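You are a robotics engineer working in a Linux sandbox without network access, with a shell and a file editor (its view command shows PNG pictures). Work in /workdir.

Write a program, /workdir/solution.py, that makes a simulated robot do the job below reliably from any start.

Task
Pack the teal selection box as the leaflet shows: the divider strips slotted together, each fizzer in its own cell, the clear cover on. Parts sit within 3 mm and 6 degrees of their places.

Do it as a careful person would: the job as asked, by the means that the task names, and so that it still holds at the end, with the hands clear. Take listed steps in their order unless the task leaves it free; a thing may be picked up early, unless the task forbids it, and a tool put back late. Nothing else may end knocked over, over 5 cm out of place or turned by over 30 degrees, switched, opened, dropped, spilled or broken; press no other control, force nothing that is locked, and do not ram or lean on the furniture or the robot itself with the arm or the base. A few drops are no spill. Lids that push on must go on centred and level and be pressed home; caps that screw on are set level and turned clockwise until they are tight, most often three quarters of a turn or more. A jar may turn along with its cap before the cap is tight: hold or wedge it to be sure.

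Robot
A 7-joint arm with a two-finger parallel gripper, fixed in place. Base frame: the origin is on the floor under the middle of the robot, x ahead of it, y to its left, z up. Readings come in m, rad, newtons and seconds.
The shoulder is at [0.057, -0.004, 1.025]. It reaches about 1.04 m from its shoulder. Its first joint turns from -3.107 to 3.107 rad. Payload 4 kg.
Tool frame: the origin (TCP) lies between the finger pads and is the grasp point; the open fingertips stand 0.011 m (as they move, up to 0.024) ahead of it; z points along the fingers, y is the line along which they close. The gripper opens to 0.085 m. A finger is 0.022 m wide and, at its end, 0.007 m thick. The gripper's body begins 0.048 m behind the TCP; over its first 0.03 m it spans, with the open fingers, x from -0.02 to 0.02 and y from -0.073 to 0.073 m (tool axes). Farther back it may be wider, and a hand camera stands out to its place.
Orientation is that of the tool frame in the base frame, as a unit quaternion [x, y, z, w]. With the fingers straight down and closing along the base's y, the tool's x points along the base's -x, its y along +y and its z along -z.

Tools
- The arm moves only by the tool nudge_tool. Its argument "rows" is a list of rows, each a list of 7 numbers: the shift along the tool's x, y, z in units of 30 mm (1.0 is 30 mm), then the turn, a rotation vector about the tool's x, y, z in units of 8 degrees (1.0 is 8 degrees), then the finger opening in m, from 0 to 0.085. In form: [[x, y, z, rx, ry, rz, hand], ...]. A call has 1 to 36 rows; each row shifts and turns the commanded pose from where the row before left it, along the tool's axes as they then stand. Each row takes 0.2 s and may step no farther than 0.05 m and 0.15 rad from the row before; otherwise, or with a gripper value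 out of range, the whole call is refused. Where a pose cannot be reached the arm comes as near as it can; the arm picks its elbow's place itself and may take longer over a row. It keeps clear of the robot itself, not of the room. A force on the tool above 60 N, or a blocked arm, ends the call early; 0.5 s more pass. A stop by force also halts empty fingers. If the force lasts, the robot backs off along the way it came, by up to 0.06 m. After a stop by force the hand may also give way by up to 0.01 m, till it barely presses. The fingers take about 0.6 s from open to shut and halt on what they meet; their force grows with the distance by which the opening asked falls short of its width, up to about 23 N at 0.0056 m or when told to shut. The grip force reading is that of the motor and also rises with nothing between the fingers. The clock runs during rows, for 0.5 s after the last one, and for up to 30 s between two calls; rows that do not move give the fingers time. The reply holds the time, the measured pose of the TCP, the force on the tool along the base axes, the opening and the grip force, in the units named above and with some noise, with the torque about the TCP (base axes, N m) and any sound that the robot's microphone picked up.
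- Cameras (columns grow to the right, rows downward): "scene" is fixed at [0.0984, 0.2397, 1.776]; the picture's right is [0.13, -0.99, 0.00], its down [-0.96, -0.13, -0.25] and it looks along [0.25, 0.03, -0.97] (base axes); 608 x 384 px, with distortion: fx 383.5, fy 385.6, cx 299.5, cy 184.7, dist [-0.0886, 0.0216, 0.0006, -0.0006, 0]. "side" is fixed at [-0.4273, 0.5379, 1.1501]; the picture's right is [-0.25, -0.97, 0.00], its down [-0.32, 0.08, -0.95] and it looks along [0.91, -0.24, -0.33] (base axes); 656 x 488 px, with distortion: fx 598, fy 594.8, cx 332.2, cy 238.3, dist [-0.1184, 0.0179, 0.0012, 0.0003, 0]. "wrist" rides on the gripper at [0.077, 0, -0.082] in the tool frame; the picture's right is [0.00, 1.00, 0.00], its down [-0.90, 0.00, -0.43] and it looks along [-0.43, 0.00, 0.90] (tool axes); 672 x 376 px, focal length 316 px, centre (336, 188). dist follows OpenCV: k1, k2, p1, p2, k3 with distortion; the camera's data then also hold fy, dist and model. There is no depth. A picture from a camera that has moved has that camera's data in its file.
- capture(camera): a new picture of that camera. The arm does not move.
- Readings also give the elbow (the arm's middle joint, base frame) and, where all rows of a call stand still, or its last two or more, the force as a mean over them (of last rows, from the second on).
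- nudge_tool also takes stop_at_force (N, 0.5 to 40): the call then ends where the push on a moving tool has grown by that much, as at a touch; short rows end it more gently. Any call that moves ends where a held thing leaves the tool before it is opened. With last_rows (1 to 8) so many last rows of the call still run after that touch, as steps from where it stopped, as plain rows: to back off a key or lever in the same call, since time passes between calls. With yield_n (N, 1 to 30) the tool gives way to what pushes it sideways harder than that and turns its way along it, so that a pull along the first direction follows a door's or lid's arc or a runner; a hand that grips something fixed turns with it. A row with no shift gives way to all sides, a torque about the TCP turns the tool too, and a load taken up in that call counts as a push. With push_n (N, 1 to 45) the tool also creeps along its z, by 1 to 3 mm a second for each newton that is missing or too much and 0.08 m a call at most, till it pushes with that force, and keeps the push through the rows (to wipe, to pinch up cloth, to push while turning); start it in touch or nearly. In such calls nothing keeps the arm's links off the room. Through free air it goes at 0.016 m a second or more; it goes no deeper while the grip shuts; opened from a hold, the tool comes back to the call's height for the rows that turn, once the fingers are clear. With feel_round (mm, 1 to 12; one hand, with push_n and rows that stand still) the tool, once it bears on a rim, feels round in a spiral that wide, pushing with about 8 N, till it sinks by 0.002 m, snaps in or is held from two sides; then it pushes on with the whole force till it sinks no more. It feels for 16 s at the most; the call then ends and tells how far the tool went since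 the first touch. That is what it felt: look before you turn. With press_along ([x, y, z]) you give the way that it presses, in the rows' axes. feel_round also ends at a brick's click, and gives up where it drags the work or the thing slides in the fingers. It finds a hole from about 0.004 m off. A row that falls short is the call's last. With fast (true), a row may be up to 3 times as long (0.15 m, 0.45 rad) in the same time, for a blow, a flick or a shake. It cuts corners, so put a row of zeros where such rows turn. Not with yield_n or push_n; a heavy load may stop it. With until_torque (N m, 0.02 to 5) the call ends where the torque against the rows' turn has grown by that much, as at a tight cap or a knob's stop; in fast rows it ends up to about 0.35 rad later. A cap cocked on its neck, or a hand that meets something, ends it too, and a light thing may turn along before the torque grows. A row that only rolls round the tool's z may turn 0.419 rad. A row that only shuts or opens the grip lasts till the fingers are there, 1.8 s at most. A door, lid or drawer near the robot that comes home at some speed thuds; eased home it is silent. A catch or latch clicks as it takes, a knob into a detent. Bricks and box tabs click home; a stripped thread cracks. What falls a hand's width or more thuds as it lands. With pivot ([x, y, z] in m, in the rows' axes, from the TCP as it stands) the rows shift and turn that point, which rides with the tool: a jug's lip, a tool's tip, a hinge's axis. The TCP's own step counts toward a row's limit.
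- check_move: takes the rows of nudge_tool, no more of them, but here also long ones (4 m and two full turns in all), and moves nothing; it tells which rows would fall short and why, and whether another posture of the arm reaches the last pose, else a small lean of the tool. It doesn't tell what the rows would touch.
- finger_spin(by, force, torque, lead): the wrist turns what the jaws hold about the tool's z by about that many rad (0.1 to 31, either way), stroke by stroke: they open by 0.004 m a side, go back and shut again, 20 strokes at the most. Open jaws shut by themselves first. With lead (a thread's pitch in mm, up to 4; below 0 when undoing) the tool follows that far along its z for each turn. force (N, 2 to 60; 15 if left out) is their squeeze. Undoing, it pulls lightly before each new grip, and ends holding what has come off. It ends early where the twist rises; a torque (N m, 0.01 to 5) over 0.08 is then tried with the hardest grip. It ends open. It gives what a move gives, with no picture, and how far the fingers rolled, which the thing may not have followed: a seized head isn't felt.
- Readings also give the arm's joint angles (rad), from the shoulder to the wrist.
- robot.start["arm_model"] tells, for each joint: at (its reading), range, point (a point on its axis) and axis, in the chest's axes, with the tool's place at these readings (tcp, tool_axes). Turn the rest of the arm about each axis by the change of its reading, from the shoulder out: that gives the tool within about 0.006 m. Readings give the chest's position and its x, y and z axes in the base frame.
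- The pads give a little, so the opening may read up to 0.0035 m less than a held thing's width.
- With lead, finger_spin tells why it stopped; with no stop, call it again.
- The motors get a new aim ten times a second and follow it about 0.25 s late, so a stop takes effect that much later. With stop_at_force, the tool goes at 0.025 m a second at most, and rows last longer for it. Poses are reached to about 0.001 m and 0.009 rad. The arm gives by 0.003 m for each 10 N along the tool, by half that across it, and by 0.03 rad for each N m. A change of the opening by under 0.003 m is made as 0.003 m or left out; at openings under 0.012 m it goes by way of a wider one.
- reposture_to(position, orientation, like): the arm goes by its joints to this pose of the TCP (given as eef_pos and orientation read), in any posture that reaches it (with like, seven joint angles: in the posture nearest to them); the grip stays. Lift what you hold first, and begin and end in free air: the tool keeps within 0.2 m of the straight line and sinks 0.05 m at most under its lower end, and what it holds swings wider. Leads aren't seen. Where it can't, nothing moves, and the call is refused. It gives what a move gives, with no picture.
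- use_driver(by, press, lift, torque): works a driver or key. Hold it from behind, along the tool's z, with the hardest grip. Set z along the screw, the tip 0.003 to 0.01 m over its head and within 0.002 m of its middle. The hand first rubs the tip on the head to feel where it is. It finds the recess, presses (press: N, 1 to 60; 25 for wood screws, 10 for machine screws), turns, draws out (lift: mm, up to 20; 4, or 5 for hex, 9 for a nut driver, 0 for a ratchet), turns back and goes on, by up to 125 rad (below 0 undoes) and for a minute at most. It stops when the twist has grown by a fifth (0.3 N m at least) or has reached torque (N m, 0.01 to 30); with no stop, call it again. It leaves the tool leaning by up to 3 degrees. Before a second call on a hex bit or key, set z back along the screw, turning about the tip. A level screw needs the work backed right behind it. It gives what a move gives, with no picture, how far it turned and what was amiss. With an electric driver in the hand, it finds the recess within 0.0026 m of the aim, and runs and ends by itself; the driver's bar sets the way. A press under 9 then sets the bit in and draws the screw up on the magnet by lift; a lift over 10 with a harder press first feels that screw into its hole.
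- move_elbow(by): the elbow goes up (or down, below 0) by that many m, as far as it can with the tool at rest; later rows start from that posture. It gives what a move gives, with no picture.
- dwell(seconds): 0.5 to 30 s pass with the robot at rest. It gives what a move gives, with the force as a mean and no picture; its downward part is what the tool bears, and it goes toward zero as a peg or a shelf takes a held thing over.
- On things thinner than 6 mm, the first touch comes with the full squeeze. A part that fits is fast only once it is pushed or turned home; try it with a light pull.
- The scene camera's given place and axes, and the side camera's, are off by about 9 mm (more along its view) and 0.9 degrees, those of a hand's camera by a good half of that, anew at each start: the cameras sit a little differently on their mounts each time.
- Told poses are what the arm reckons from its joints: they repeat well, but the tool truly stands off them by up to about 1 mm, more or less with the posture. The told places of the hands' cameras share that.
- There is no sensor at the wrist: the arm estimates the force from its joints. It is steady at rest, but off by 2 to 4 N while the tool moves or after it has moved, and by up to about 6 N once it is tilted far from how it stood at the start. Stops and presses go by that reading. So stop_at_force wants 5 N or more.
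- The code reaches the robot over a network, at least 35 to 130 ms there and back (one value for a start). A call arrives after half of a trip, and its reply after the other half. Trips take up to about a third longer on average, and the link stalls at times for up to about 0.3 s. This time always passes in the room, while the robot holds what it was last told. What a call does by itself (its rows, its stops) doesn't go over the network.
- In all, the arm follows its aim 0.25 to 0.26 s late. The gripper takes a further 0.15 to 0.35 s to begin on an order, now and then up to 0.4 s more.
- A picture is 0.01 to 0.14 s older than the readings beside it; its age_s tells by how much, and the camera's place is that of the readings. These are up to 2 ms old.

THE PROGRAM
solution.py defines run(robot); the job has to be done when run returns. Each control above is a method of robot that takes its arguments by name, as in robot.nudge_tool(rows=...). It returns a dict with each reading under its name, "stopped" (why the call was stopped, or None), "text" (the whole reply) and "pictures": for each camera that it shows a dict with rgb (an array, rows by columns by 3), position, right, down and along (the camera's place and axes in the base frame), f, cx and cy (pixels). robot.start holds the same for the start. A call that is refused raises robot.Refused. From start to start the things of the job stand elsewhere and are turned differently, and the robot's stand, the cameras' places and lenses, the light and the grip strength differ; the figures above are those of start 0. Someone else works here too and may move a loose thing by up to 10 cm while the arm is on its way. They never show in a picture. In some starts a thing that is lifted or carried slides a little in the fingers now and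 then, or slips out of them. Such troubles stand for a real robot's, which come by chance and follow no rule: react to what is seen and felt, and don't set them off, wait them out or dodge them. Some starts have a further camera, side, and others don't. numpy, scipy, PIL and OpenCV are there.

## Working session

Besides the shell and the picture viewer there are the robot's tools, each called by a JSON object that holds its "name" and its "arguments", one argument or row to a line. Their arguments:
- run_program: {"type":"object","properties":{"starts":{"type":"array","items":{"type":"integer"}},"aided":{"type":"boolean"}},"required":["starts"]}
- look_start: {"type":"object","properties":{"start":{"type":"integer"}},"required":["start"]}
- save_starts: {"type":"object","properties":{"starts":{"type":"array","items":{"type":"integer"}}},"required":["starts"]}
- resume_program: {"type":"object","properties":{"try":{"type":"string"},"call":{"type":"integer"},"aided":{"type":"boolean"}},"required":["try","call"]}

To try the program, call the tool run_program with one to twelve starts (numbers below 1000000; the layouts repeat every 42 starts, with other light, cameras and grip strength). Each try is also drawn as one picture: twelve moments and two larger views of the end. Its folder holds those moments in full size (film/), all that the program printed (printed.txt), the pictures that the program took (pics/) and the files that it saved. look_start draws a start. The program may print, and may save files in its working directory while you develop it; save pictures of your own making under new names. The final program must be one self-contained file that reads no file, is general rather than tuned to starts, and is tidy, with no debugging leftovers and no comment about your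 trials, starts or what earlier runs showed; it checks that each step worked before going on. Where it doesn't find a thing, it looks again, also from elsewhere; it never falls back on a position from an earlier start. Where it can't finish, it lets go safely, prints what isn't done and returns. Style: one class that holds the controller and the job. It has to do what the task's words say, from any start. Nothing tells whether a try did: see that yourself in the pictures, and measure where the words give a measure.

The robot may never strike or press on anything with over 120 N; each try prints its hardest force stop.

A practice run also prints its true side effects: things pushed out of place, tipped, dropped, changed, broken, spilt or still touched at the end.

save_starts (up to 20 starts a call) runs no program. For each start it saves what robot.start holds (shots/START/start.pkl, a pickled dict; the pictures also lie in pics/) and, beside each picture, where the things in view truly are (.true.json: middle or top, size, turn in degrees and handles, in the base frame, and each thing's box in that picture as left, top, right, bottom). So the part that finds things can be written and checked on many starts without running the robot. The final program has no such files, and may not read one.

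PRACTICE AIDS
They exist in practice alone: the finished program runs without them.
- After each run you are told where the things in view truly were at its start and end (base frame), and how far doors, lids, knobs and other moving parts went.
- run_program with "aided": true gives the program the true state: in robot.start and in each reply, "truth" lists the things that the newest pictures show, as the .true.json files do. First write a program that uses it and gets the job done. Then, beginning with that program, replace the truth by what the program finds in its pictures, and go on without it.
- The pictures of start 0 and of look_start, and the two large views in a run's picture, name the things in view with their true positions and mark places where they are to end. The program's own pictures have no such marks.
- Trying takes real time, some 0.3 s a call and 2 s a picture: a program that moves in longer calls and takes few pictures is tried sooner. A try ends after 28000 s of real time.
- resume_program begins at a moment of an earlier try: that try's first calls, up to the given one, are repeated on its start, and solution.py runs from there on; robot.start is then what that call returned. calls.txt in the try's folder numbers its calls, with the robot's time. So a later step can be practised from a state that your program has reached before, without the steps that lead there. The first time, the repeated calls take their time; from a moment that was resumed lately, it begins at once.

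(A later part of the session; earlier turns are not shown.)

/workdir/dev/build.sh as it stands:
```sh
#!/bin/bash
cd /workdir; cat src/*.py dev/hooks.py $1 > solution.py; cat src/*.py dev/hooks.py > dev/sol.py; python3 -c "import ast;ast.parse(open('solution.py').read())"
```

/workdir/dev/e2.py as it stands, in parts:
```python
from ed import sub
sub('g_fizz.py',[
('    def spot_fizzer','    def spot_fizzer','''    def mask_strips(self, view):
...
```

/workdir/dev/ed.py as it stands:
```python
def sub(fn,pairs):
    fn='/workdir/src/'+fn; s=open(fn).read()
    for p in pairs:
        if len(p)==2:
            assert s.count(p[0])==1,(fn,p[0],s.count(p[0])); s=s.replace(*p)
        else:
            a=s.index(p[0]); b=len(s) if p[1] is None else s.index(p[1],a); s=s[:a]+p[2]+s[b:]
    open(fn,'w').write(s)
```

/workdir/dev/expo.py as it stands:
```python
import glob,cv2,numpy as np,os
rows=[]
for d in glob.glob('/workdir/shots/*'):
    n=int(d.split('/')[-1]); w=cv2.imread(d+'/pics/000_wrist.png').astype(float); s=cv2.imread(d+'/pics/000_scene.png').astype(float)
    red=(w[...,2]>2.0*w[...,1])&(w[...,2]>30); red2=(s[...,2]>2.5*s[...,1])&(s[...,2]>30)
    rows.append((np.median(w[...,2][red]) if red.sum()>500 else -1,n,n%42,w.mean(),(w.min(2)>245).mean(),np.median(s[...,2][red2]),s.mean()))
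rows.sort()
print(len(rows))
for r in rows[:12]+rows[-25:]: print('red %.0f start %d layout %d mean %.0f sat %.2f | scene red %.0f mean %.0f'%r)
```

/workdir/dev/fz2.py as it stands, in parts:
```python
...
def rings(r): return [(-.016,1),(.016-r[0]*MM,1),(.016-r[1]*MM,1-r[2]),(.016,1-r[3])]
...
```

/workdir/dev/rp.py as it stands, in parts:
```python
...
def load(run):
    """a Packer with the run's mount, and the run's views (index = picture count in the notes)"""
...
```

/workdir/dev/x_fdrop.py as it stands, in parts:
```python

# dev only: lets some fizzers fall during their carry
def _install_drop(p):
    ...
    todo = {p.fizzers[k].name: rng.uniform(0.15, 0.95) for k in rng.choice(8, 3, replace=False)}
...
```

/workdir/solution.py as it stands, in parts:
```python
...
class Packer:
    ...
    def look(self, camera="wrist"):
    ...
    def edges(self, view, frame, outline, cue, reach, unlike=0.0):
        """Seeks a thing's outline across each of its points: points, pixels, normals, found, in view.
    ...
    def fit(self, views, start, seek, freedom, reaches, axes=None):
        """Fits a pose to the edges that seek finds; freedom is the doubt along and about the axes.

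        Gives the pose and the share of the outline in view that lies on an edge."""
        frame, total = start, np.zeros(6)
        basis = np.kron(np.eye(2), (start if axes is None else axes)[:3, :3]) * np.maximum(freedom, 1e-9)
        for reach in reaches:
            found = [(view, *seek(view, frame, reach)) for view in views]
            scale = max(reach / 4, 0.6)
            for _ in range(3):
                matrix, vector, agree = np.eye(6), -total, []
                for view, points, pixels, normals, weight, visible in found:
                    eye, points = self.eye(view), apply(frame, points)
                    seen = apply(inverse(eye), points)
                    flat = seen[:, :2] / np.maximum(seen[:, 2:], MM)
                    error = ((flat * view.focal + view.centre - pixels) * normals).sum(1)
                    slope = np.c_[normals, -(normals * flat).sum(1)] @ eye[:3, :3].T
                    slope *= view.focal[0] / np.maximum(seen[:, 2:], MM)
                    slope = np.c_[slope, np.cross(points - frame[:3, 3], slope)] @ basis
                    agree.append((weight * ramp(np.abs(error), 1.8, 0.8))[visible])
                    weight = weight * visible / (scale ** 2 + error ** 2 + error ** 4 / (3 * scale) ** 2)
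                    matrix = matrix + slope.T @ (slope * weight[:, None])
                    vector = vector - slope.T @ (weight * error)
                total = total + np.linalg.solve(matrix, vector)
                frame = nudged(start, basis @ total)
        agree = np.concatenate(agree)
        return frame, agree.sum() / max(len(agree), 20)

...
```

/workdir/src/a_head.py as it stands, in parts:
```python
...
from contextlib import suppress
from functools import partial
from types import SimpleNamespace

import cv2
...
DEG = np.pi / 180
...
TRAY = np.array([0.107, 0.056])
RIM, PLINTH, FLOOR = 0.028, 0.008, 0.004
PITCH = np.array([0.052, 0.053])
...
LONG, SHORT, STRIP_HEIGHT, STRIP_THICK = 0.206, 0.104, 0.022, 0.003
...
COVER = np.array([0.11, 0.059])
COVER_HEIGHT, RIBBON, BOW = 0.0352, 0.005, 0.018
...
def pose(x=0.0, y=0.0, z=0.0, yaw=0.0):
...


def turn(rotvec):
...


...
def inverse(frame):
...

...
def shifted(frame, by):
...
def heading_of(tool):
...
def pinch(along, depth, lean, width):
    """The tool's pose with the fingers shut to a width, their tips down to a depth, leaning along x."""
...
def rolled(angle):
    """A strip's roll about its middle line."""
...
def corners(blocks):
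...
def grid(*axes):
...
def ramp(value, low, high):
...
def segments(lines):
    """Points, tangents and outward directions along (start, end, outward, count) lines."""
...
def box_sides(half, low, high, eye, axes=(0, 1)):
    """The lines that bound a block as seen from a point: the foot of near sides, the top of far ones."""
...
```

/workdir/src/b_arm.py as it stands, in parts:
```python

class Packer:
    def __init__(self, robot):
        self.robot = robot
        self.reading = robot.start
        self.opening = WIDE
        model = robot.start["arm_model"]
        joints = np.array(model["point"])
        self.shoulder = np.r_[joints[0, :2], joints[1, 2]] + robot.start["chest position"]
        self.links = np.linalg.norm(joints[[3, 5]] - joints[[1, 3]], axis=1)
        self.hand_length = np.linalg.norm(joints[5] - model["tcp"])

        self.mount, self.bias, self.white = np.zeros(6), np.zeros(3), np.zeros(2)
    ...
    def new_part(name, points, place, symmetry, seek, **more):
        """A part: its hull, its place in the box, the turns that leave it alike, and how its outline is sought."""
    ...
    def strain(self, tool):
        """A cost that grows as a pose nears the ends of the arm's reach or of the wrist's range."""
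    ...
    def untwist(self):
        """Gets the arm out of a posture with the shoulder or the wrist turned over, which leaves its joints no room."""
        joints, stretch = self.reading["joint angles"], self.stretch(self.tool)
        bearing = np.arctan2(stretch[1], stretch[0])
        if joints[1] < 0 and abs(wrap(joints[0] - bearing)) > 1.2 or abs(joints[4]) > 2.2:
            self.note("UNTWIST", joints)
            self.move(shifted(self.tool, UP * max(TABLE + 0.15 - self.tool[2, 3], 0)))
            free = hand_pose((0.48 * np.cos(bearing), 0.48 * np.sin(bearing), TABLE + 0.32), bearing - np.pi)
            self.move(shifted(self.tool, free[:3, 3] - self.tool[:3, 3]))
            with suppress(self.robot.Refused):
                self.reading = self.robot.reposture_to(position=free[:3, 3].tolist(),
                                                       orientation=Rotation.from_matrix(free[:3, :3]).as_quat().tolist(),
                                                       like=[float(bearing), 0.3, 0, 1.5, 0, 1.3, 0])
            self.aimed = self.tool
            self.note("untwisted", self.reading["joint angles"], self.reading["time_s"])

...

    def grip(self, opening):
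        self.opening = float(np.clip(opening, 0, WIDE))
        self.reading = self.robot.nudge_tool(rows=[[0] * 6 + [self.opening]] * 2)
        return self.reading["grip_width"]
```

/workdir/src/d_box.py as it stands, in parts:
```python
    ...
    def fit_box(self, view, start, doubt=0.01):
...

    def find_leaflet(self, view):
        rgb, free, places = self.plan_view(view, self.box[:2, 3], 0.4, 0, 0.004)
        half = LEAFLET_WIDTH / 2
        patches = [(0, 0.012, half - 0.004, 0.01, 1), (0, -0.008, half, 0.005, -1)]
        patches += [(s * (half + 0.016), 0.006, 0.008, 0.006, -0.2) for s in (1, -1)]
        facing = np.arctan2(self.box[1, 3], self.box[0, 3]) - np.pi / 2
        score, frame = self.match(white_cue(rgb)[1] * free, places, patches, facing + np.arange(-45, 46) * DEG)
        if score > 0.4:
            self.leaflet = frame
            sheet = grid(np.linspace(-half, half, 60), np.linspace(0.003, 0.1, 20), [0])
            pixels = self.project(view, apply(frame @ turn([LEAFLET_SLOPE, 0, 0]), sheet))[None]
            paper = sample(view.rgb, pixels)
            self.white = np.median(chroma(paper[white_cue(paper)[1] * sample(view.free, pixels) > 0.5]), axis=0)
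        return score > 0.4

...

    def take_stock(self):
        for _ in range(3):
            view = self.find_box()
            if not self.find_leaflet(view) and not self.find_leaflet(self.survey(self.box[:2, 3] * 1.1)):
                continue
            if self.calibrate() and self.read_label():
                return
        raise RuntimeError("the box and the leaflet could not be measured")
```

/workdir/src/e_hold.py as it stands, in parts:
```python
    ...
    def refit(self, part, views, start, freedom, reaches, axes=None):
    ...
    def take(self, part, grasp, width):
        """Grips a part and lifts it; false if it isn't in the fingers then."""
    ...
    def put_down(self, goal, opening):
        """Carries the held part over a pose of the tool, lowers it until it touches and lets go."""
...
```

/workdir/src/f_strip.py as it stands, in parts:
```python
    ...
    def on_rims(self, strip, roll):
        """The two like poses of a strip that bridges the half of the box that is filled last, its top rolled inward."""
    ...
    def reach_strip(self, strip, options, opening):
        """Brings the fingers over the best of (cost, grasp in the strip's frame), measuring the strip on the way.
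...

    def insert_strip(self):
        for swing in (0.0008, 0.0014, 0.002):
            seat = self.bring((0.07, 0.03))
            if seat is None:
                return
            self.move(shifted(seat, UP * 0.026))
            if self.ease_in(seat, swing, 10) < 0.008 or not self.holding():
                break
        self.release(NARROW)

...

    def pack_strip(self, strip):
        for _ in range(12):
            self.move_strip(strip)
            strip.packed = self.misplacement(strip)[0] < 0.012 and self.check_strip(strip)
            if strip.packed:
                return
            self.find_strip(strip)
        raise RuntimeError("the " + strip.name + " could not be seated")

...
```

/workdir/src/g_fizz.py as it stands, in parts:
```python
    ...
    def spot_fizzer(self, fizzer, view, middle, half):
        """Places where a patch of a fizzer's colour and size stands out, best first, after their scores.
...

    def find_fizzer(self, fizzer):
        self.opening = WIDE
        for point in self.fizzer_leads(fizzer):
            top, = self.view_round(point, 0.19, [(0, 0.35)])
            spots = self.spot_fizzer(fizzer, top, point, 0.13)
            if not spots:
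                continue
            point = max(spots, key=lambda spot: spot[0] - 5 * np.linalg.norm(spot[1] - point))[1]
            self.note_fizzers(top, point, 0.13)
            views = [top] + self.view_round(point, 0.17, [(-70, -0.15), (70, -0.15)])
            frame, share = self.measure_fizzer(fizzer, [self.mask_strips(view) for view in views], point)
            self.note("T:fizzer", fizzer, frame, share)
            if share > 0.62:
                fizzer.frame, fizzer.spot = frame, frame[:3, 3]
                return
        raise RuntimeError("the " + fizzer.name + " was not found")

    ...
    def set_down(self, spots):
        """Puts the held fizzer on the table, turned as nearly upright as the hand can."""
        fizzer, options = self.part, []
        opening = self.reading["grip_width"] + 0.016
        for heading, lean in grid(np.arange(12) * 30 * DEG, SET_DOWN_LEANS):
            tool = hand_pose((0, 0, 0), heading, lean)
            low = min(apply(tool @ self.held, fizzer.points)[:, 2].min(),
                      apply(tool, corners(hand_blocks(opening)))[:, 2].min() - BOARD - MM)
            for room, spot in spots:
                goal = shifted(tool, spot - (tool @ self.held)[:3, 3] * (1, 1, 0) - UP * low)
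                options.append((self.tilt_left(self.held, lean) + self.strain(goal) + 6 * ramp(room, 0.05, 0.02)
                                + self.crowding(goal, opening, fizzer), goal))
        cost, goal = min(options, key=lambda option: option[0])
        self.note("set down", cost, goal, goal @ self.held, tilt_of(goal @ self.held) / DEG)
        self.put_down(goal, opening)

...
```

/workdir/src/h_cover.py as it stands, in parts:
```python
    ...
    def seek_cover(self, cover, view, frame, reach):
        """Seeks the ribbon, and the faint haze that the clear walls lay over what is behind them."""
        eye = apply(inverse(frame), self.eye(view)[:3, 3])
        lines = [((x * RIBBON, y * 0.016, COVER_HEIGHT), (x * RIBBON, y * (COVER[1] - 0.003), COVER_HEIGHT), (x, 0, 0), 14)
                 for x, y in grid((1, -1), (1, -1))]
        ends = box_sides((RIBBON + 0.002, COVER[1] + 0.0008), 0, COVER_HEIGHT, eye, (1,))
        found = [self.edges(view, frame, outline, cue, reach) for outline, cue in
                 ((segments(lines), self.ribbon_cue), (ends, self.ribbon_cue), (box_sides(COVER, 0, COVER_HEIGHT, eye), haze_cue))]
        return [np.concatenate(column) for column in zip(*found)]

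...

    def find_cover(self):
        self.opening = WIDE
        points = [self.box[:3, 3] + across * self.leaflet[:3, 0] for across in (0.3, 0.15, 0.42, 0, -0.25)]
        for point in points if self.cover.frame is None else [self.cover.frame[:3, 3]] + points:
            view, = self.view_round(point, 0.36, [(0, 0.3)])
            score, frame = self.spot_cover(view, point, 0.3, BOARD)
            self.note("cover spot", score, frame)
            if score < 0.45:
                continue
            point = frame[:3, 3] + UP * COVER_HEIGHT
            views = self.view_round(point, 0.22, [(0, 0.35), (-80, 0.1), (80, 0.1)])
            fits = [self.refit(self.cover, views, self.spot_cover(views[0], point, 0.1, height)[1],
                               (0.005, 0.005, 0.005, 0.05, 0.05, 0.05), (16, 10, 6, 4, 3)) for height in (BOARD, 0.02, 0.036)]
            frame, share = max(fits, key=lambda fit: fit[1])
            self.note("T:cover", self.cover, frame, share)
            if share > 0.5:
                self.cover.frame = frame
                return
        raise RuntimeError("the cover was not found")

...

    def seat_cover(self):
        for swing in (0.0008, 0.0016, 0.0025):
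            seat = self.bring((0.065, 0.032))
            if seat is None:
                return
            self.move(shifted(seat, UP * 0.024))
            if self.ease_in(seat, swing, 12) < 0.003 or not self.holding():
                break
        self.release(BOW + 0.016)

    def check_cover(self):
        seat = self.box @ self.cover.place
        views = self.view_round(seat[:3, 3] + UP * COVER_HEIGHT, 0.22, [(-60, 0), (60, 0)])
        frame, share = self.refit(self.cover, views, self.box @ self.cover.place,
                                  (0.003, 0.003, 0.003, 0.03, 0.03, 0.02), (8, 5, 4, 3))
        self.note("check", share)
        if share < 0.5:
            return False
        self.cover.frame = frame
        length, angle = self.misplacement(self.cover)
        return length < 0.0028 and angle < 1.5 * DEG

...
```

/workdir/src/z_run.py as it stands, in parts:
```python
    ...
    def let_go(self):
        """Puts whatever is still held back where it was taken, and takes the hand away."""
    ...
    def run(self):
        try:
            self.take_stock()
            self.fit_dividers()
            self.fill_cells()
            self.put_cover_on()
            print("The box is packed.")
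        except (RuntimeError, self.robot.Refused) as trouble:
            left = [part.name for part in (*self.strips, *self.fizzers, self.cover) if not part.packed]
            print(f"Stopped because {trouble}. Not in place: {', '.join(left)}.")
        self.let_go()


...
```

View /workdir/dev/m.png

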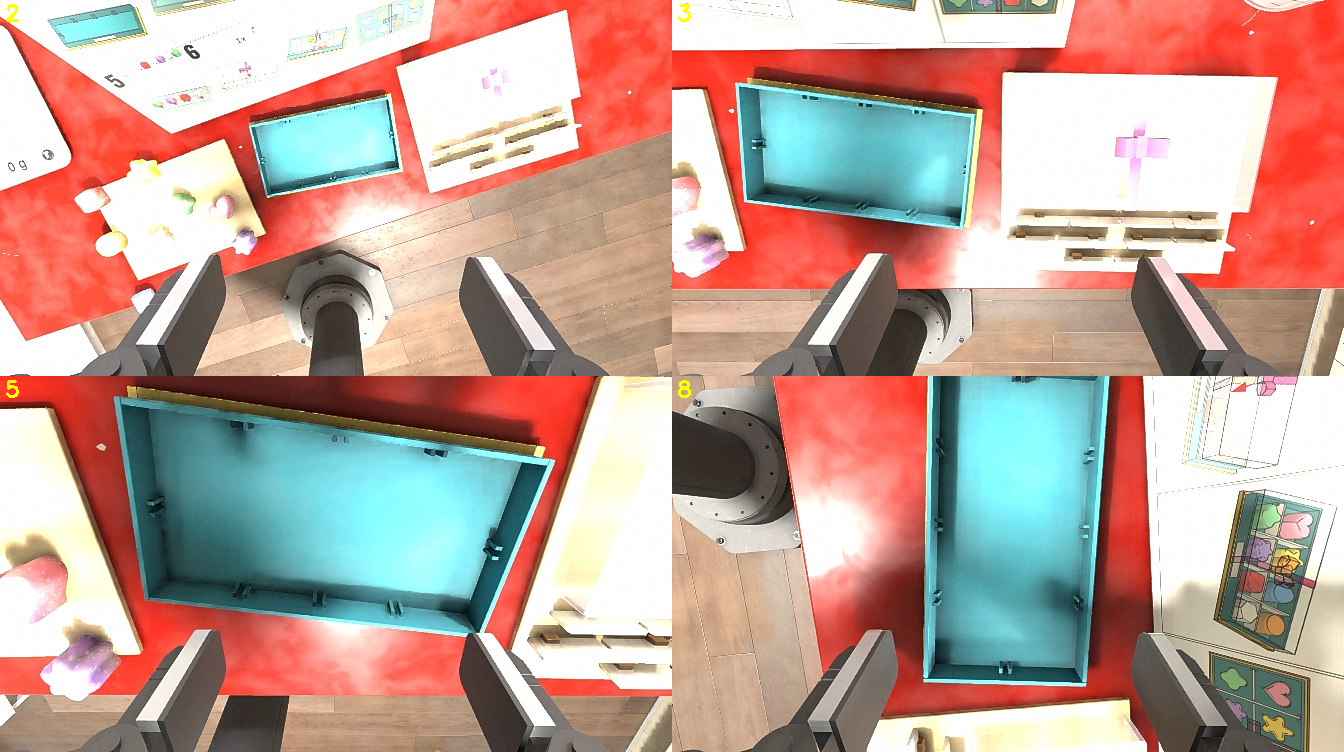

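```bash
cd /workdir; python3 dev/expo.py | sed -n '1,5p;28,38p'; cd dev; cat > e1.py <<'E'
from ed import sub
sub('b_arm.py',[('''        self.reading = self.robot.nudge_tool(rows=[[0] * 6 + [self.opening]] * 2)
        return''','''        for _ in range(3):
            self.reading = self.robot.nudge_tool(rows=[[0] * 6 + [self.opening]] * 2)
            if not self.reading["stopped"]:
                break
            self.aimed = self.tool
        return''')])
sub('z_run.py',[('''        except (RuntimeError, self.robot.Refused) as trouble:''','''        except Exception as trouble:'''),
('''        self.let_go()
''','''        with suppress(self.robot.Refused):
            self.let_go()
''')])
E
python3 e1.py; cat > final.py <<'E'
"""builds the hook-free solution.py"""
import glob,re,ast
s=''.join(open(f).read() for f in sorted(glob.glob('/workdir/src/*.py')))
s=re.sub(r'\n *else:\n *self\.note\(.*(?=\n)','',s)
s=re.sub(r'\n *self\.note\(.*(?=\n)','',s)
assert 'self.note(' not in s
ast.parse(s); open('/workdir/solution.py','w').write(s)
print(len(s.split('\n')),'lines; longest',max(map(len,s.split('\n'))))
E
python3 final.py; cd ..; python3 -m pyflakes solution.py 2>&1 | head; awk 'length>130{print FILENAME": "FNR": "length}' solution.py | wc -l; grep -n "#" solution.py | cut -c1-140
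```

```text
126
red 81 start 1066 layout 16 mean 65 sat 0.00 | scene red 88 mean 73
red 83 start 7 layout 7 mean 70 sat 0.00 | scene red 110 mean 86
red 95 start 4 layout 4 mean 72 sat 0.00 | scene red 134 mean 94
red 95 start 43 layout 1 mean 73 sat 0.00 | scene red 114 mean 84
red 174 start 1004 layout 38 mean 111 sat 0.05 | scene red 138 mean 99
red 174 start 1050 layout 0 mean 118 sat 0.06 | scene red 86 mean 74
red 175 start 1062 layout 12 mean 110 sat 0.04 | scene red 109 mean 90
red 180 start 8 layout 8 mean 112 sat 0.06 | scene red 123 mean 96
red 180 start 1007 layout 41 mean 122 sat 0.02 | scene red 111 mean 92
red 180 start 1020 layout 12 mean 108 sat 0.05 | scene red 104 mean 83
red 185 start 1003 layout 37 mean 110 sat 0.03 | scene red 96 mean 71
red 191 start 1038 layout 30 mean 116 sat 0.06 | scene red 129 mean 99
red 195 start 1052 layout 2 mean 118 sat 0.04 | scene red 116 mean 90
red 210 start 38 layout 38 mean 116 sat 0.05 | scene red 113 mean 82
red 224 start 1006 layout 40 mean 132 sat 0.04 | scene red 115 mean 92
1554 lines; longest 138
python3.13: No module named pyflakes
11
19:# The work place. Heights are above the table top.
27:# The hand camera's nominal place and axes (right, down, along) in the tool frame.
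33:# The box: origin on the table under its middle, label on the -y wall.
38:# The strips in the leaflet's order: origin in the middle of the top edge.
39:# Their length, where they stand in the rack, and their place in the box (x, turn in degrees).
46:# What the fingers have to keep off as they take a strip, as blocks in the rack's frame and in the box's.
54:# The fizzers in the leaflet's order: origin in the middle, axes as the box's once packed.
55:# Their cell, colour (as chroma), symmetry, the line to close the fingers along, and how far
56:# they turn as the fingers open (both in degrees).
68:# The cover: origin in the middle of its lower edge, with a ribbon across and a bow on top.
72:# The leaflet: origin in the middle of its lower edge, leaning back along +y.
223:# Each cue gives, for colours, a signal that falls across the thing's outline, and how much
224:# a colour looks like the thing.
315:    # ------------------------------------------------------------------ the arm
470:    # ------------------------------------------------------------------ the cameras
620:    # ------------------------------------------------------------------ the box and the leaflet
755:    # ------------------------------------------------------------------ taking and carrying a part
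871:    # ------------------------------------------------------------------ seeing the strips
975:    # ------------------------------------------------------------------ fitting the dividers
1112:    # ------------------------------------------------------------------ seeing the fizzers
1261:    # ------------------------------------------------------------------ packing the fizzers
1431:    # ------------------------------------------------------------------ the cover
1528:    # ------------------------------------------------------------------ the job
```

```bash
cd /workdir; python3 - <<'E'
import ast,re
s=open('solution.py').read(); t=ast.parse(s)
names=[n.id for n in ast.walk(t) if isinstance(n,ast.Name) and isinstance(n.ctx,ast.Load)]+[n.attr for n in ast.walk(t) if isinstance(n,ast.Attribute) and isinstance(n.ctx,ast.Load)]
for n in ast.walk(t):
    if isinstance(n,ast.FunctionDef):
        if n.name not in names and n.name!='__init__': print('unused def',n.name)
        st={x.id for x in ast.walk(n) if isinstance(x,ast.Name) and isinstance(x.ctx,ast.Store)}|{a.arg for a in n.args.args}
        ld={x.id for x in ast.walk(n) if isinstance(x,ast.Name) and isinstance(x.ctx,ast.Load)}
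        if st-ld-{'_','self'}: print(n.name,'unused',st-ld-{'_','self'})
for n in t.body:
    if isinstance(n,ast.Assign):
        for x in ast.walk(n):
            if isinstance(x,ast.Name) and isinstance(x.ctx,ast.Store) and x.id not in names and x.id!='_': print('unused const',x.id)
print({n.attr for n in ast.walk(t) if isinstance(n,ast.Attribute) and isinstance(n.ctx,ast.Store)}-set(names))
E
awk 'length>128{print FNR": "$0}' solution.py; sed -n '/def see_held/,/def bring/p;/def misplacement/,/def view_round/p' solution.py
```

```text
set_down unused {'cost'}
seek_cover unused {'cover'}
set()
52:     for inner in (TRAY * (-1, 1) - 0.004, TRAY * (1, -1) - 0.004) for out, top in ((0, RIM), (0.005, PLINTH)) for side in (1, -1)]
297:         self.strips = [self.new_part(name, corners([(-length / 2, -STRIP_THICK / 2, -STRIP_HEIGHT), (length / 2, STRIP_THICK / 2, 0)]),
344:         return (0.3 * roll + 4 * ramp(roll, 140 * DEG, 170 * DEG) + 2 * ramp(spare, 0.02, 0.008) + 3 * ramp(bend, 35 * DEG, 46 * DEG)
741:             frame, share = max([(frame, share), self.fit_box(view, self.box)], key=lambda fit: fit[1] + 0.05 * (fit[0] is frame))
819:             frame, share = self.refit(part, [view], view.tool @ self.held, part.play, (8, 5, 3, 3), pose(yaw=heading_of(view.tool)))
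932:         guesses = [shifted(spot, ray * (TABLE + height - spot[2, 3])) @ turn([0, pitch, 0]) @ pose(z=STRIP_HEIGHT / 2) @ rolled(roll)
937:         slots = grid(PITCH[0] * np.arange(-1, 2), [0], [-0.005]) if strip.length == LONG else np.array([(0, 0, 0.005 - STRIP_HEIGHT)])
1011:             frame, share = self.refit(strip, [self.look()], strip.frame, (doubt, doubt, 0, 0, 0, 6 * doubt), (8, 5, 3, 3), pose())
1043:         for along, (depth, cost) in [(x, d) for x in np.arange(-0.4, 0.41, 0.05) * strip.length for d in ((-0.0003, 2), (-0.004, 0))]:
1056:         grasp = self.reach_strip(strip, [(0, about_foot @ pose(near_row) @ spin @ pinch(0, -0.019, 0, 0)) for spin in strip.turns], SCOOP)
1192:             for _, spot in [spot for spot in self.spot_fizzer(fizzer, view, point, 0.06) if np.linalg.norm(spot[1] - point) < 0.03][:1]:
1266:         surface = np.vstack([*np.linspace(rings[0], rings[1], 12), *rings[2:], rings[0] * (0.4, 0.4, 1), rings[3] * (0.4, 0.4, 1)])
1275:             stands = [(pose(*frame[:3, 3], np.arctan2(frame[1, 2], frame[0, 2])), heading, False) for heading in (0, 90, 180, 270)]
1444:                  ((segments(lines), self.ribbon_cue), (ends, self.ribbon_cue), (box_sides(COVER, 0, COVER_HEIGHT, eye), haze_cue))]
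1475:         grasps = [spin @ pinch(0, COVER_HEIGHT + 0.003, lean, BOW) for spin in cover.turns for lean in np.arange(15, 46, 5) * DEG]
1518:                 self.put_down(min((home @ spin @ inverse(self.held) for spin in self.cover.turns), key=self.strain), BOW + 0.016)
    def see_held(self, view):
        """Measures a strip or the cover in the fingers, and masks what a held part hides."""
        part = self.part
        if part not in self.fizzers:
            frame, share = self.refit(part, [view], view.tool @ self.held, part.play, (8, 5, 3, 3), pose(yaw=heading_of(view.tool)))
            if share > 0.5:
                self.held = inverse(view.tool) @ frame
        if part is not self.cover:
            self.blank(view, apply(view.tool @ self.held, part.points), 5)

    def bring(self, heights):
    def misplacement(self, part):
        """How far a part is from the nearest of its places, in length and in angle."""
        errors = [inverse(self.box @ part.place @ spin) @ part.frame for spin in part.turns]
        error = min(errors, key=lambda error: abs(yaw_of(error)))
        angle = tilt_of(error) if len(errors) > 6 else np.linalg.norm(rotvec(error))
        return np.linalg.norm(error[:3, 3]), angle

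    def view_round(self, point, distance, stands):
```

```bash
cd /workdir/dev; cat > e1.py <<'E'
from ed import sub
sub('a_head.py',[
('''    for inner in (TRAY * (-1, 1) - 0.004, TRAY * (1, -1) - 0.004) for out, top in ((0, RIM), (0.005, PLINTH)) for side in (1, -1)]''',
'''    for inner in (TRAY * (-1, 1) - 0.004, TRAY * (1, -1) - 0.004)
    for out, top in ((0, RIM), (0.005, PLINTH)) for side in (1, -1)]'''),
('''# The work place. Heights are above the table top.
TABLE = 0.74
BOARD = 0.0075
CLEAR, CLEAR_OF_FIZZERS = 0.068, 0.048
SURVEY, SURVEY_LADEN = 0.42, 0.26
WIDE, SCOOP, NARROW = 0.085, 0.044, 0.012
HOPELESS = 100
''','''# The table top, and heights above it: of the boards, of free passage, and of the hand for a wide view.
TABLE = 0.74
BOARD = 0.0075
CLEAR, CLEAR_OF_FIZZERS = 0.068, 0.048
SURVEY, SURVEY_LADEN = 0.42, 0.26

# Openings of the fingers, and the cost of a pose that the arm cannot take.
WIDE, SCOOP, NARROW = 0.085, 0.044, 0.012
HOPELESS = 100
'''),
('''class Packer:
''','''class Packer:
    """Moves the arm, measures the parts by fitting their outlines to pictures, and does the job step by step."""

'''),
('''        self.strips = [self.new_part(name, corners([(-length / 2, -STRIP_THICK / 2, -STRIP_HEIGHT), (length / 2, STRIP_THICK / 2, 0)]),
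''','''        self.strips = [self.new_part(name, corners([(-0.5, -0.5, -1), (0.5, 0.5, 0)]) * (length, STRIP_THICK, STRIP_HEIGHT),
'''),
])
sub('b_arm.py',[
('''        return (0.3 * roll + 4 * ramp(roll, 140 * DEG, 170 * DEG) + 2 * ramp(spare, 0.02, 0.008) + 3 * ramp(bend, 35 * DEG, 46 * DEG)
''','''        return (0.3 * roll + 4 * ramp(roll, 140 * DEG, 170 * DEG)
                + 2 * ramp(spare, 0.02, 0.008) + 3 * ramp(bend, 35 * DEG, 46 * DEG)
'''),
('''    def grip(self, opening):
''','''    def grip(self, opening):
        """Takes the fingers to an opening; gives the width at which they come to rest."""
'''),
])
sub('d_box.py',[
('''            frame, share = max([(frame, share), self.fit_box(view, self.box)], key=lambda fit: fit[1] + 0.05 * (fit[0] is frame))
''','''            other, other_share = self.fit_box(view, self.box)
            if other_share > share + 0.05:
                frame, share = other, other_share
'''),
('''    def find_leaflet(self, view):
''','''    def find_leaflet(self, view):
        """Finds the leaflet's lower edge, and takes the camera's white from its paper."""
'''),
('''    def take_stock(self):
''','''    def take_stock(self):
        """Finds the box and the leaflet, and calibrates the hand camera."""
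'''),
])
sub('e_hold.py',[
('''            frame, share = self.refit(part, [view], view.tool @ self.held, part.play, (8, 5, 3, 3), pose(yaw=heading_of(view.tool)))
''','''            axes = pose(yaw=heading_of(view.tool))
            frame, share = self.refit(part, [view], view.tool @ self.held, part.play, (8, 5, 3, 3), axes)
'''),
])
sub('f_strip.py',[
('''        guesses = [shifted(spot, ray * (TABLE + height - spot[2, 3])) @ turn([0, pitch, 0]) @ pose(z=STRIP_HEIGHT / 2) @ rolled(roll)
''','''        guesses = [shifted(spot, ray * (TABLE + height - spot[2, 3])) @ turn([0, pitch, 0])
                   @ pose(z=STRIP_HEIGHT / 2) @ rolled(roll)
'''),
('''        slots = grid(PITCH[0] * np.arange(-1, 2), [0], [-0.005]) if strip.length == LONG else np.array([(0, 0, 0.005 - STRIP_HEIGHT)])
''','''        slots = (grid(PITCH[0] * np.arange(-1, 2), [0], [-0.005]) if strip.length == LONG
                 else grid([0], [0], [0.005 - STRIP_HEIGHT]))
'''),
('''            frame, share = self.refit(strip, [self.look()], strip.frame, (doubt, doubt, 0, 0, 0, 6 * doubt), (8, 5, 3, 3), pose())
''','''            freedom = (doubt, doubt, 0, 0, 0, 6 * doubt)
            frame, share = self.refit(strip, [self.look()], strip.frame, freedom, (8, 5, 3, 3), pose())
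'''),
('''        for along, (depth, cost) in [(x, d) for x in np.arange(-0.4, 0.41, 0.05) * strip.length for d in ((-0.0003, 2), (-0.004, 0))]:
            for spin in strip.turns:
                grasp = inverse(strip.frame) @ level @ spin @ pinch(along, up.min() + depth, 0, np.ptp(across))
                after = min(self.strain(frame @ grasp) for frame in self.on_rims(strip, 90 * DEG))
                options.append((cost + after + 40 * abs(along), grasp))
''','''        for along, (depth, cost), spin in product(np.arange(-0.4, 0.41, 0.05) * strip.length,
                                                  ((-0.0003, 2), (-0.004, 0)), strip.turns):
            grasp = inverse(strip.frame) @ level @ spin @ pinch(along, up.min() + depth, 0, np.ptp(across))
            after = min(self.strain(frame @ grasp) for frame in self.on_rims(strip, 90 * DEG))
            options.append((cost + after + 40 * abs(along), grasp))
'''),
('''        grasp = self.reach_strip(strip, [(0, about_foot @ pose(near_row) @ spin @ pinch(0, -0.019, 0, 0)) for spin in strip.turns], SCOOP)
''','''        options = [(0, about_foot @ pose(near_row) @ spin @ pinch(0, -0.019, 0, 0)) for spin in strip.turns]
        grasp = self.reach_strip(strip, options, SCOOP)
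'''),
('''    def insert_strip(self):
''','''    def insert_strip(self):
        """Lowers the held strip into its slots, trying again with a wider search if it meets an edge."""
'''),
('''    def pack_strip(self, strip):
''','''    def pack_strip(self, strip):
        """Works on a strip until it is seen seated."""
'''),
])
sub('a_head.py',[("from functools import partial\n","from functools import partial\nfrom itertools import product\n")])
sub('g_fizz.py',[
('''            for _, spot in [spot for spot in self.spot_fizzer(fizzer, view, point, 0.06) if np.linalg.norm(spot[1] - point) < 0.03][:1]:
''','''            near = [spot for _, spot in self.spot_fizzer(fizzer, view, point, 0.06) if np.linalg.norm(spot - point) < 0.03]
            for spot in near[:1]:
'''),
('''        surface = np.vstack([*np.linspace(rings[0], rings[1], 12), *rings[2:], rings[0] * (0.4, 0.4, 1), rings[3] * (0.4, 0.4, 1)])
''','''        surface = np.vstack([*np.linspace(rings[0], rings[1], 12), *rings[2:], *rings[::3] * (0.4, 0.4, 1)])
'''),
('''            stands = [(pose(*frame[:3, 3], np.arctan2(frame[1, 2], frame[0, 2])), heading, False) for heading in (0, 90, 180, 270)]
''','''            base = pose(*frame[:3, 3], np.arctan2(frame[1, 2], frame[0, 2]))
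            stands = [(base, heading, False) for heading in (0, 90, 180, 270)]
'''),
('''        cost, goal = min(options, key=lambda option: option[0])
        self.note("set down", cost, goal,''','''        _, goal = min(options, key=lambda option: option[0])
        self.note("set down", _, goal,'''),
('''    def find_fizzer(self, fizzer):
''','''    def find_fizzer(self, fizzer):
        """Follows up each lead with pictures from three sides, until the fizzer's outline fits."""
'''),
])
sub('h_cover.py',[
('''        found = [self.edges(view, frame, outline, cue, reach) for outline, cue in
                 ((segments(lines), self.ribbon_cue), (ends, self.ribbon_cue), (box_sides(COVER, 0, COVER_HEIGHT, eye), haze_cue))]
''','''        walls = box_sides(COVER, 0, COVER_HEIGHT, eye)
        found = [self.edges(view, frame, outline, cue, reach)
                 for outline, cue in ((segments(lines), self.ribbon_cue), (ends, self.ribbon_cue), (walls, haze_cue))]
'''),
('''        grasps = [spin @ pinch(0, COVER_HEIGHT + 0.003, lean, BOW) for spin in cover.turns for lean in np.arange(15, 46, 5) * DEG]
''','''        grasps = [spin @ pinch(0, COVER_HEIGHT + 0.003, lean, BOW)
                  for spin, lean in product(cover.turns, np.arange(15, 46, 5) * DEG)]
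'''),
('''                self.put_down(min((home @ spin @ inverse(self.held) for spin in self.cover.turns), key=self.strain), BOW + 0.016)
''','''                goals = [home @ spin @ inverse(self.held) for spin in self.cover.turns]
                self.put_down(min(goals, key=self.strain), BOW + 0.016)
'''),
('''    def find_cover(self):
''','''    def find_cover(self):
        """Seeks the cover where it was last, then along the table, and measures it from three sides."""
'''),
('''    def seat_cover(self):
''','''    def seat_cover(self):
        """Lowers the held cover over the walls, centred and level, and presses it home."""
'''),
('''    def check_cover(self):
''','''    def check_cover(self):
        """Measures the cover on the box from two sides; true if it is seated."""
'''),
])
E
python3 e1.py; ./build.sh; python3 final.py; cd ..; python3 -c "
import solution,pickle,types
r=types.SimpleNamespace(start=pickle.load(open('shots/0/start.pkl','rb'))); p=solution.Packer(r); print(p.strips[1].points[[0,-1]], p.strips[1].points[1::2][:,2])"; rm -rf __pycache__; sed -n '/    def put_cover_on/,$p' solution.py
```

```text
1554 lines; longest 138
[[-0.052  -0.0015 -0.022 ]
 [ 0.052   0.0015  0.    ]] [0. 0. 0. 0.]
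    def put_cover_on(self):
        """Seats the cover. One that has come down askew is put back, so that the fizzers can be checked again."""
        home = None
        for _ in range(6):
            self.find_cover()
            fallen = self.over_box(self.cover.frame[:3, 3]) and home is not None
            if not fallen:
                home = self.cover.frame
            if not self.pick_cover():
                continue
            if fallen:
                self.put_down(min((home @ spin @ inverse(self.held) for spin in self.cover.turns), key=self.strain), BOW + 0.016)
                if not self.over_box(self.cover.frame[:3, 3]):
                    self.fill_cells()
                continue
            self.seat_cover()
            self.cover.packed = self.check_cover()
            if self.cover.packed:
                return
        raise RuntimeError("the cover could not be seated")

    # ------------------------------------------------------------------ the job

    def let_go(self):
        """Puts whatever is still held back where it was taken, and takes the hand away."""
        if self.holding():
            self.travel(shifted(self.part.frame @ inverse(self.held), UP * 0.025))
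            self.move(shifted(self.tool, -UP * 0.03), step=0.004, stop_at_force=7)
            self.release(self.reading["grip_width"] + 0.012)
        self.move(shifted(self.tool, UP * max(TABLE + 0.22 - self.tool[2, 3], 0)))

    def run(self):
        try:
            self.take_stock()
            self.fit_dividers()
            self.fill_cells()
            self.put_cover_on()
            print("The box is packed.")
        except Exception as trouble:
            left = [part.name for part in (*self.strips, *self.fizzers, self.cover) if not part.packed]
            print(f"Stopped because {trouble}. Not in place: {', '.join(left)}.")
        with suppress(self.robot.Refused):
            self.let_go()


def run(robot):
    Packer(robot).run()Traceback (most recent call last):
  File "/workdir/dev/e1.py", line 2, in <module>
    sub('a_head.py',[
    ~~~^^^^^^^^^^^^^^
    ('''    for inner in (TRAY * (-1, 1) - 0.004, TRAY * (1, -1) - 0.004) for out, top in ((0, RIM), (0.005, PLINTH)) for side in (1, -1)]''',
    ^^^^^^^^^^^^^^^^^^^^^^^^^^^^^^^^^^^^^^^^^^^^^^^^^^^^^^^^^^^^^^^^^^^^^^^^^^^^^^^^^^^^^^^^^^^^^^^^^^^^^^^^^^^^^^^^^^^^^^^^^^^^^^^^^^^^^^^^^^
    ...<26 lines>...
    '''),
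    ^^^^^
    ])
    ^^
  File "/workdir/dev/ed.py", line 5, in sub
    assert s.count(p[0])==1,(fn,p[0],s.count(p[0])); s=s.replace(*p)
           ^^^^^^^^^^^^^^^^
AssertionError: ('/workdir/src/a_head.py', 'class Packer:\n', 0)
```

```bash
cd /workdir/dev; tail -c 200 ../src/a_head.py; head -5 ../src/b_arm.py; python3 - <<'E'
s=open('e1.py').read()
s=s.replace("""('''class Packer:
''','''class Packer:""","""])
sub('b_arm.py',[
('''class Packer:
''','''class Packer:""")
open('e1.py','w').write(s)
E
python3 e1.py && ./build.sh && python3 final.py; cd ..; python3 -B -c "
import solution,pickle,types
r=types.SimpleNamespace(start=pickle.load(open('shots/0/start.pkl','rb'))); p=solution.Packer(r); print(p.strips[1].points[[0,-1]], p.strips[1].points[1::2][:,2])"; sed -n '1,32p' solution.py; grep -n -B3 -A4 "^class" solution.py
```

```text
izzer_outline(name)
    return np.array([np.c_[outline * scale, np.full(len(outline), TALL / 2 - depth)]
                     for depth, scale in ((TALL, 1), (0.0055, 1), (0.0018, 0.93), (0, 0.79))])


class Packer:
    def __init__(self, robot):
        self.robot = robot
1582 lines; longest 127
[[-0.052  -0.0015 -0.022 ]
 [ 0.052   0.0015  0.    ]] [0. 0. 0. 0.]
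"""Pack the selection box: slot the dividers in, fill the cells, put the cover on.

Everything is found with the hand camera, whose mount is first calibrated on the box.
Poses are 4x4 matrices in the base frame, lengths are in metres.
"""
from contextlib import suppress
from functools import partial
from itertools import product
from types import SimpleNamespace

import cv2
import numpy as np
from scipy.optimize import least_squares
from scipy.spatial.transform import Rotation

MM = 0.001
DEG = np.pi / 180
UP = np.array([0.0, 0.0, 1.0])

# The table top, and heights above it: of the boards, of free passage, and of the hand for a wide view.
TABLE = 0.74
BOARD = 0.0075
CLEAR, CLEAR_OF_FIZZERS = 0.068, 0.048
SURVEY, SURVEY_LADEN = 0.42, 0.26

# Openings of the fingers, and the cost of a pose that the arm cannot take.
WIDE, SCOOP, NARROW = 0.085, 0.044, 0.012
HOPELESS = 100

# The hand camera's nominal place and axes (right, down, along) in the tool frame.
CAMERA = np.array([[0, -0.90283, -0.43, 0.077],
                   [1, 0, 0, 0],
283-                     for depth, scale in ((TALL, 1), (0.0055, 1), (0.0018, 0.93), (0, 0.79))])
284-
285-
286:class Packer:
287-    """Moves the arm, measures the parts by fitting their outlines to pictures, and does the job step by step."""
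288-
289-    def __init__(self, robot):
290-        self.robot = robot
```

```bash
cd /workdir; cp solution.py dev/solution_clean1.py; sed -e 's/todo = {.*/todo = {"cover": rng.uniform(0.25, 0.95)}/; s/lets some fizzers fall during their carry/lets the cover fall/; s/+ 0.008$/+ 0.02/' dev/x_fdrop.py > dev/x_cdrop.py; grep -n "todo =\|r\[6\]" dev/x_cdrop.py; dev/build.sh dev/x_cdrop.py
```

```text
5:    todo = {"cover": rng.uniform(0.25, 0.95)}
13:                for r in rows[min(row, len(rows) - 1):]: r[6] = p.reading["grip_width"] + 0.02
```

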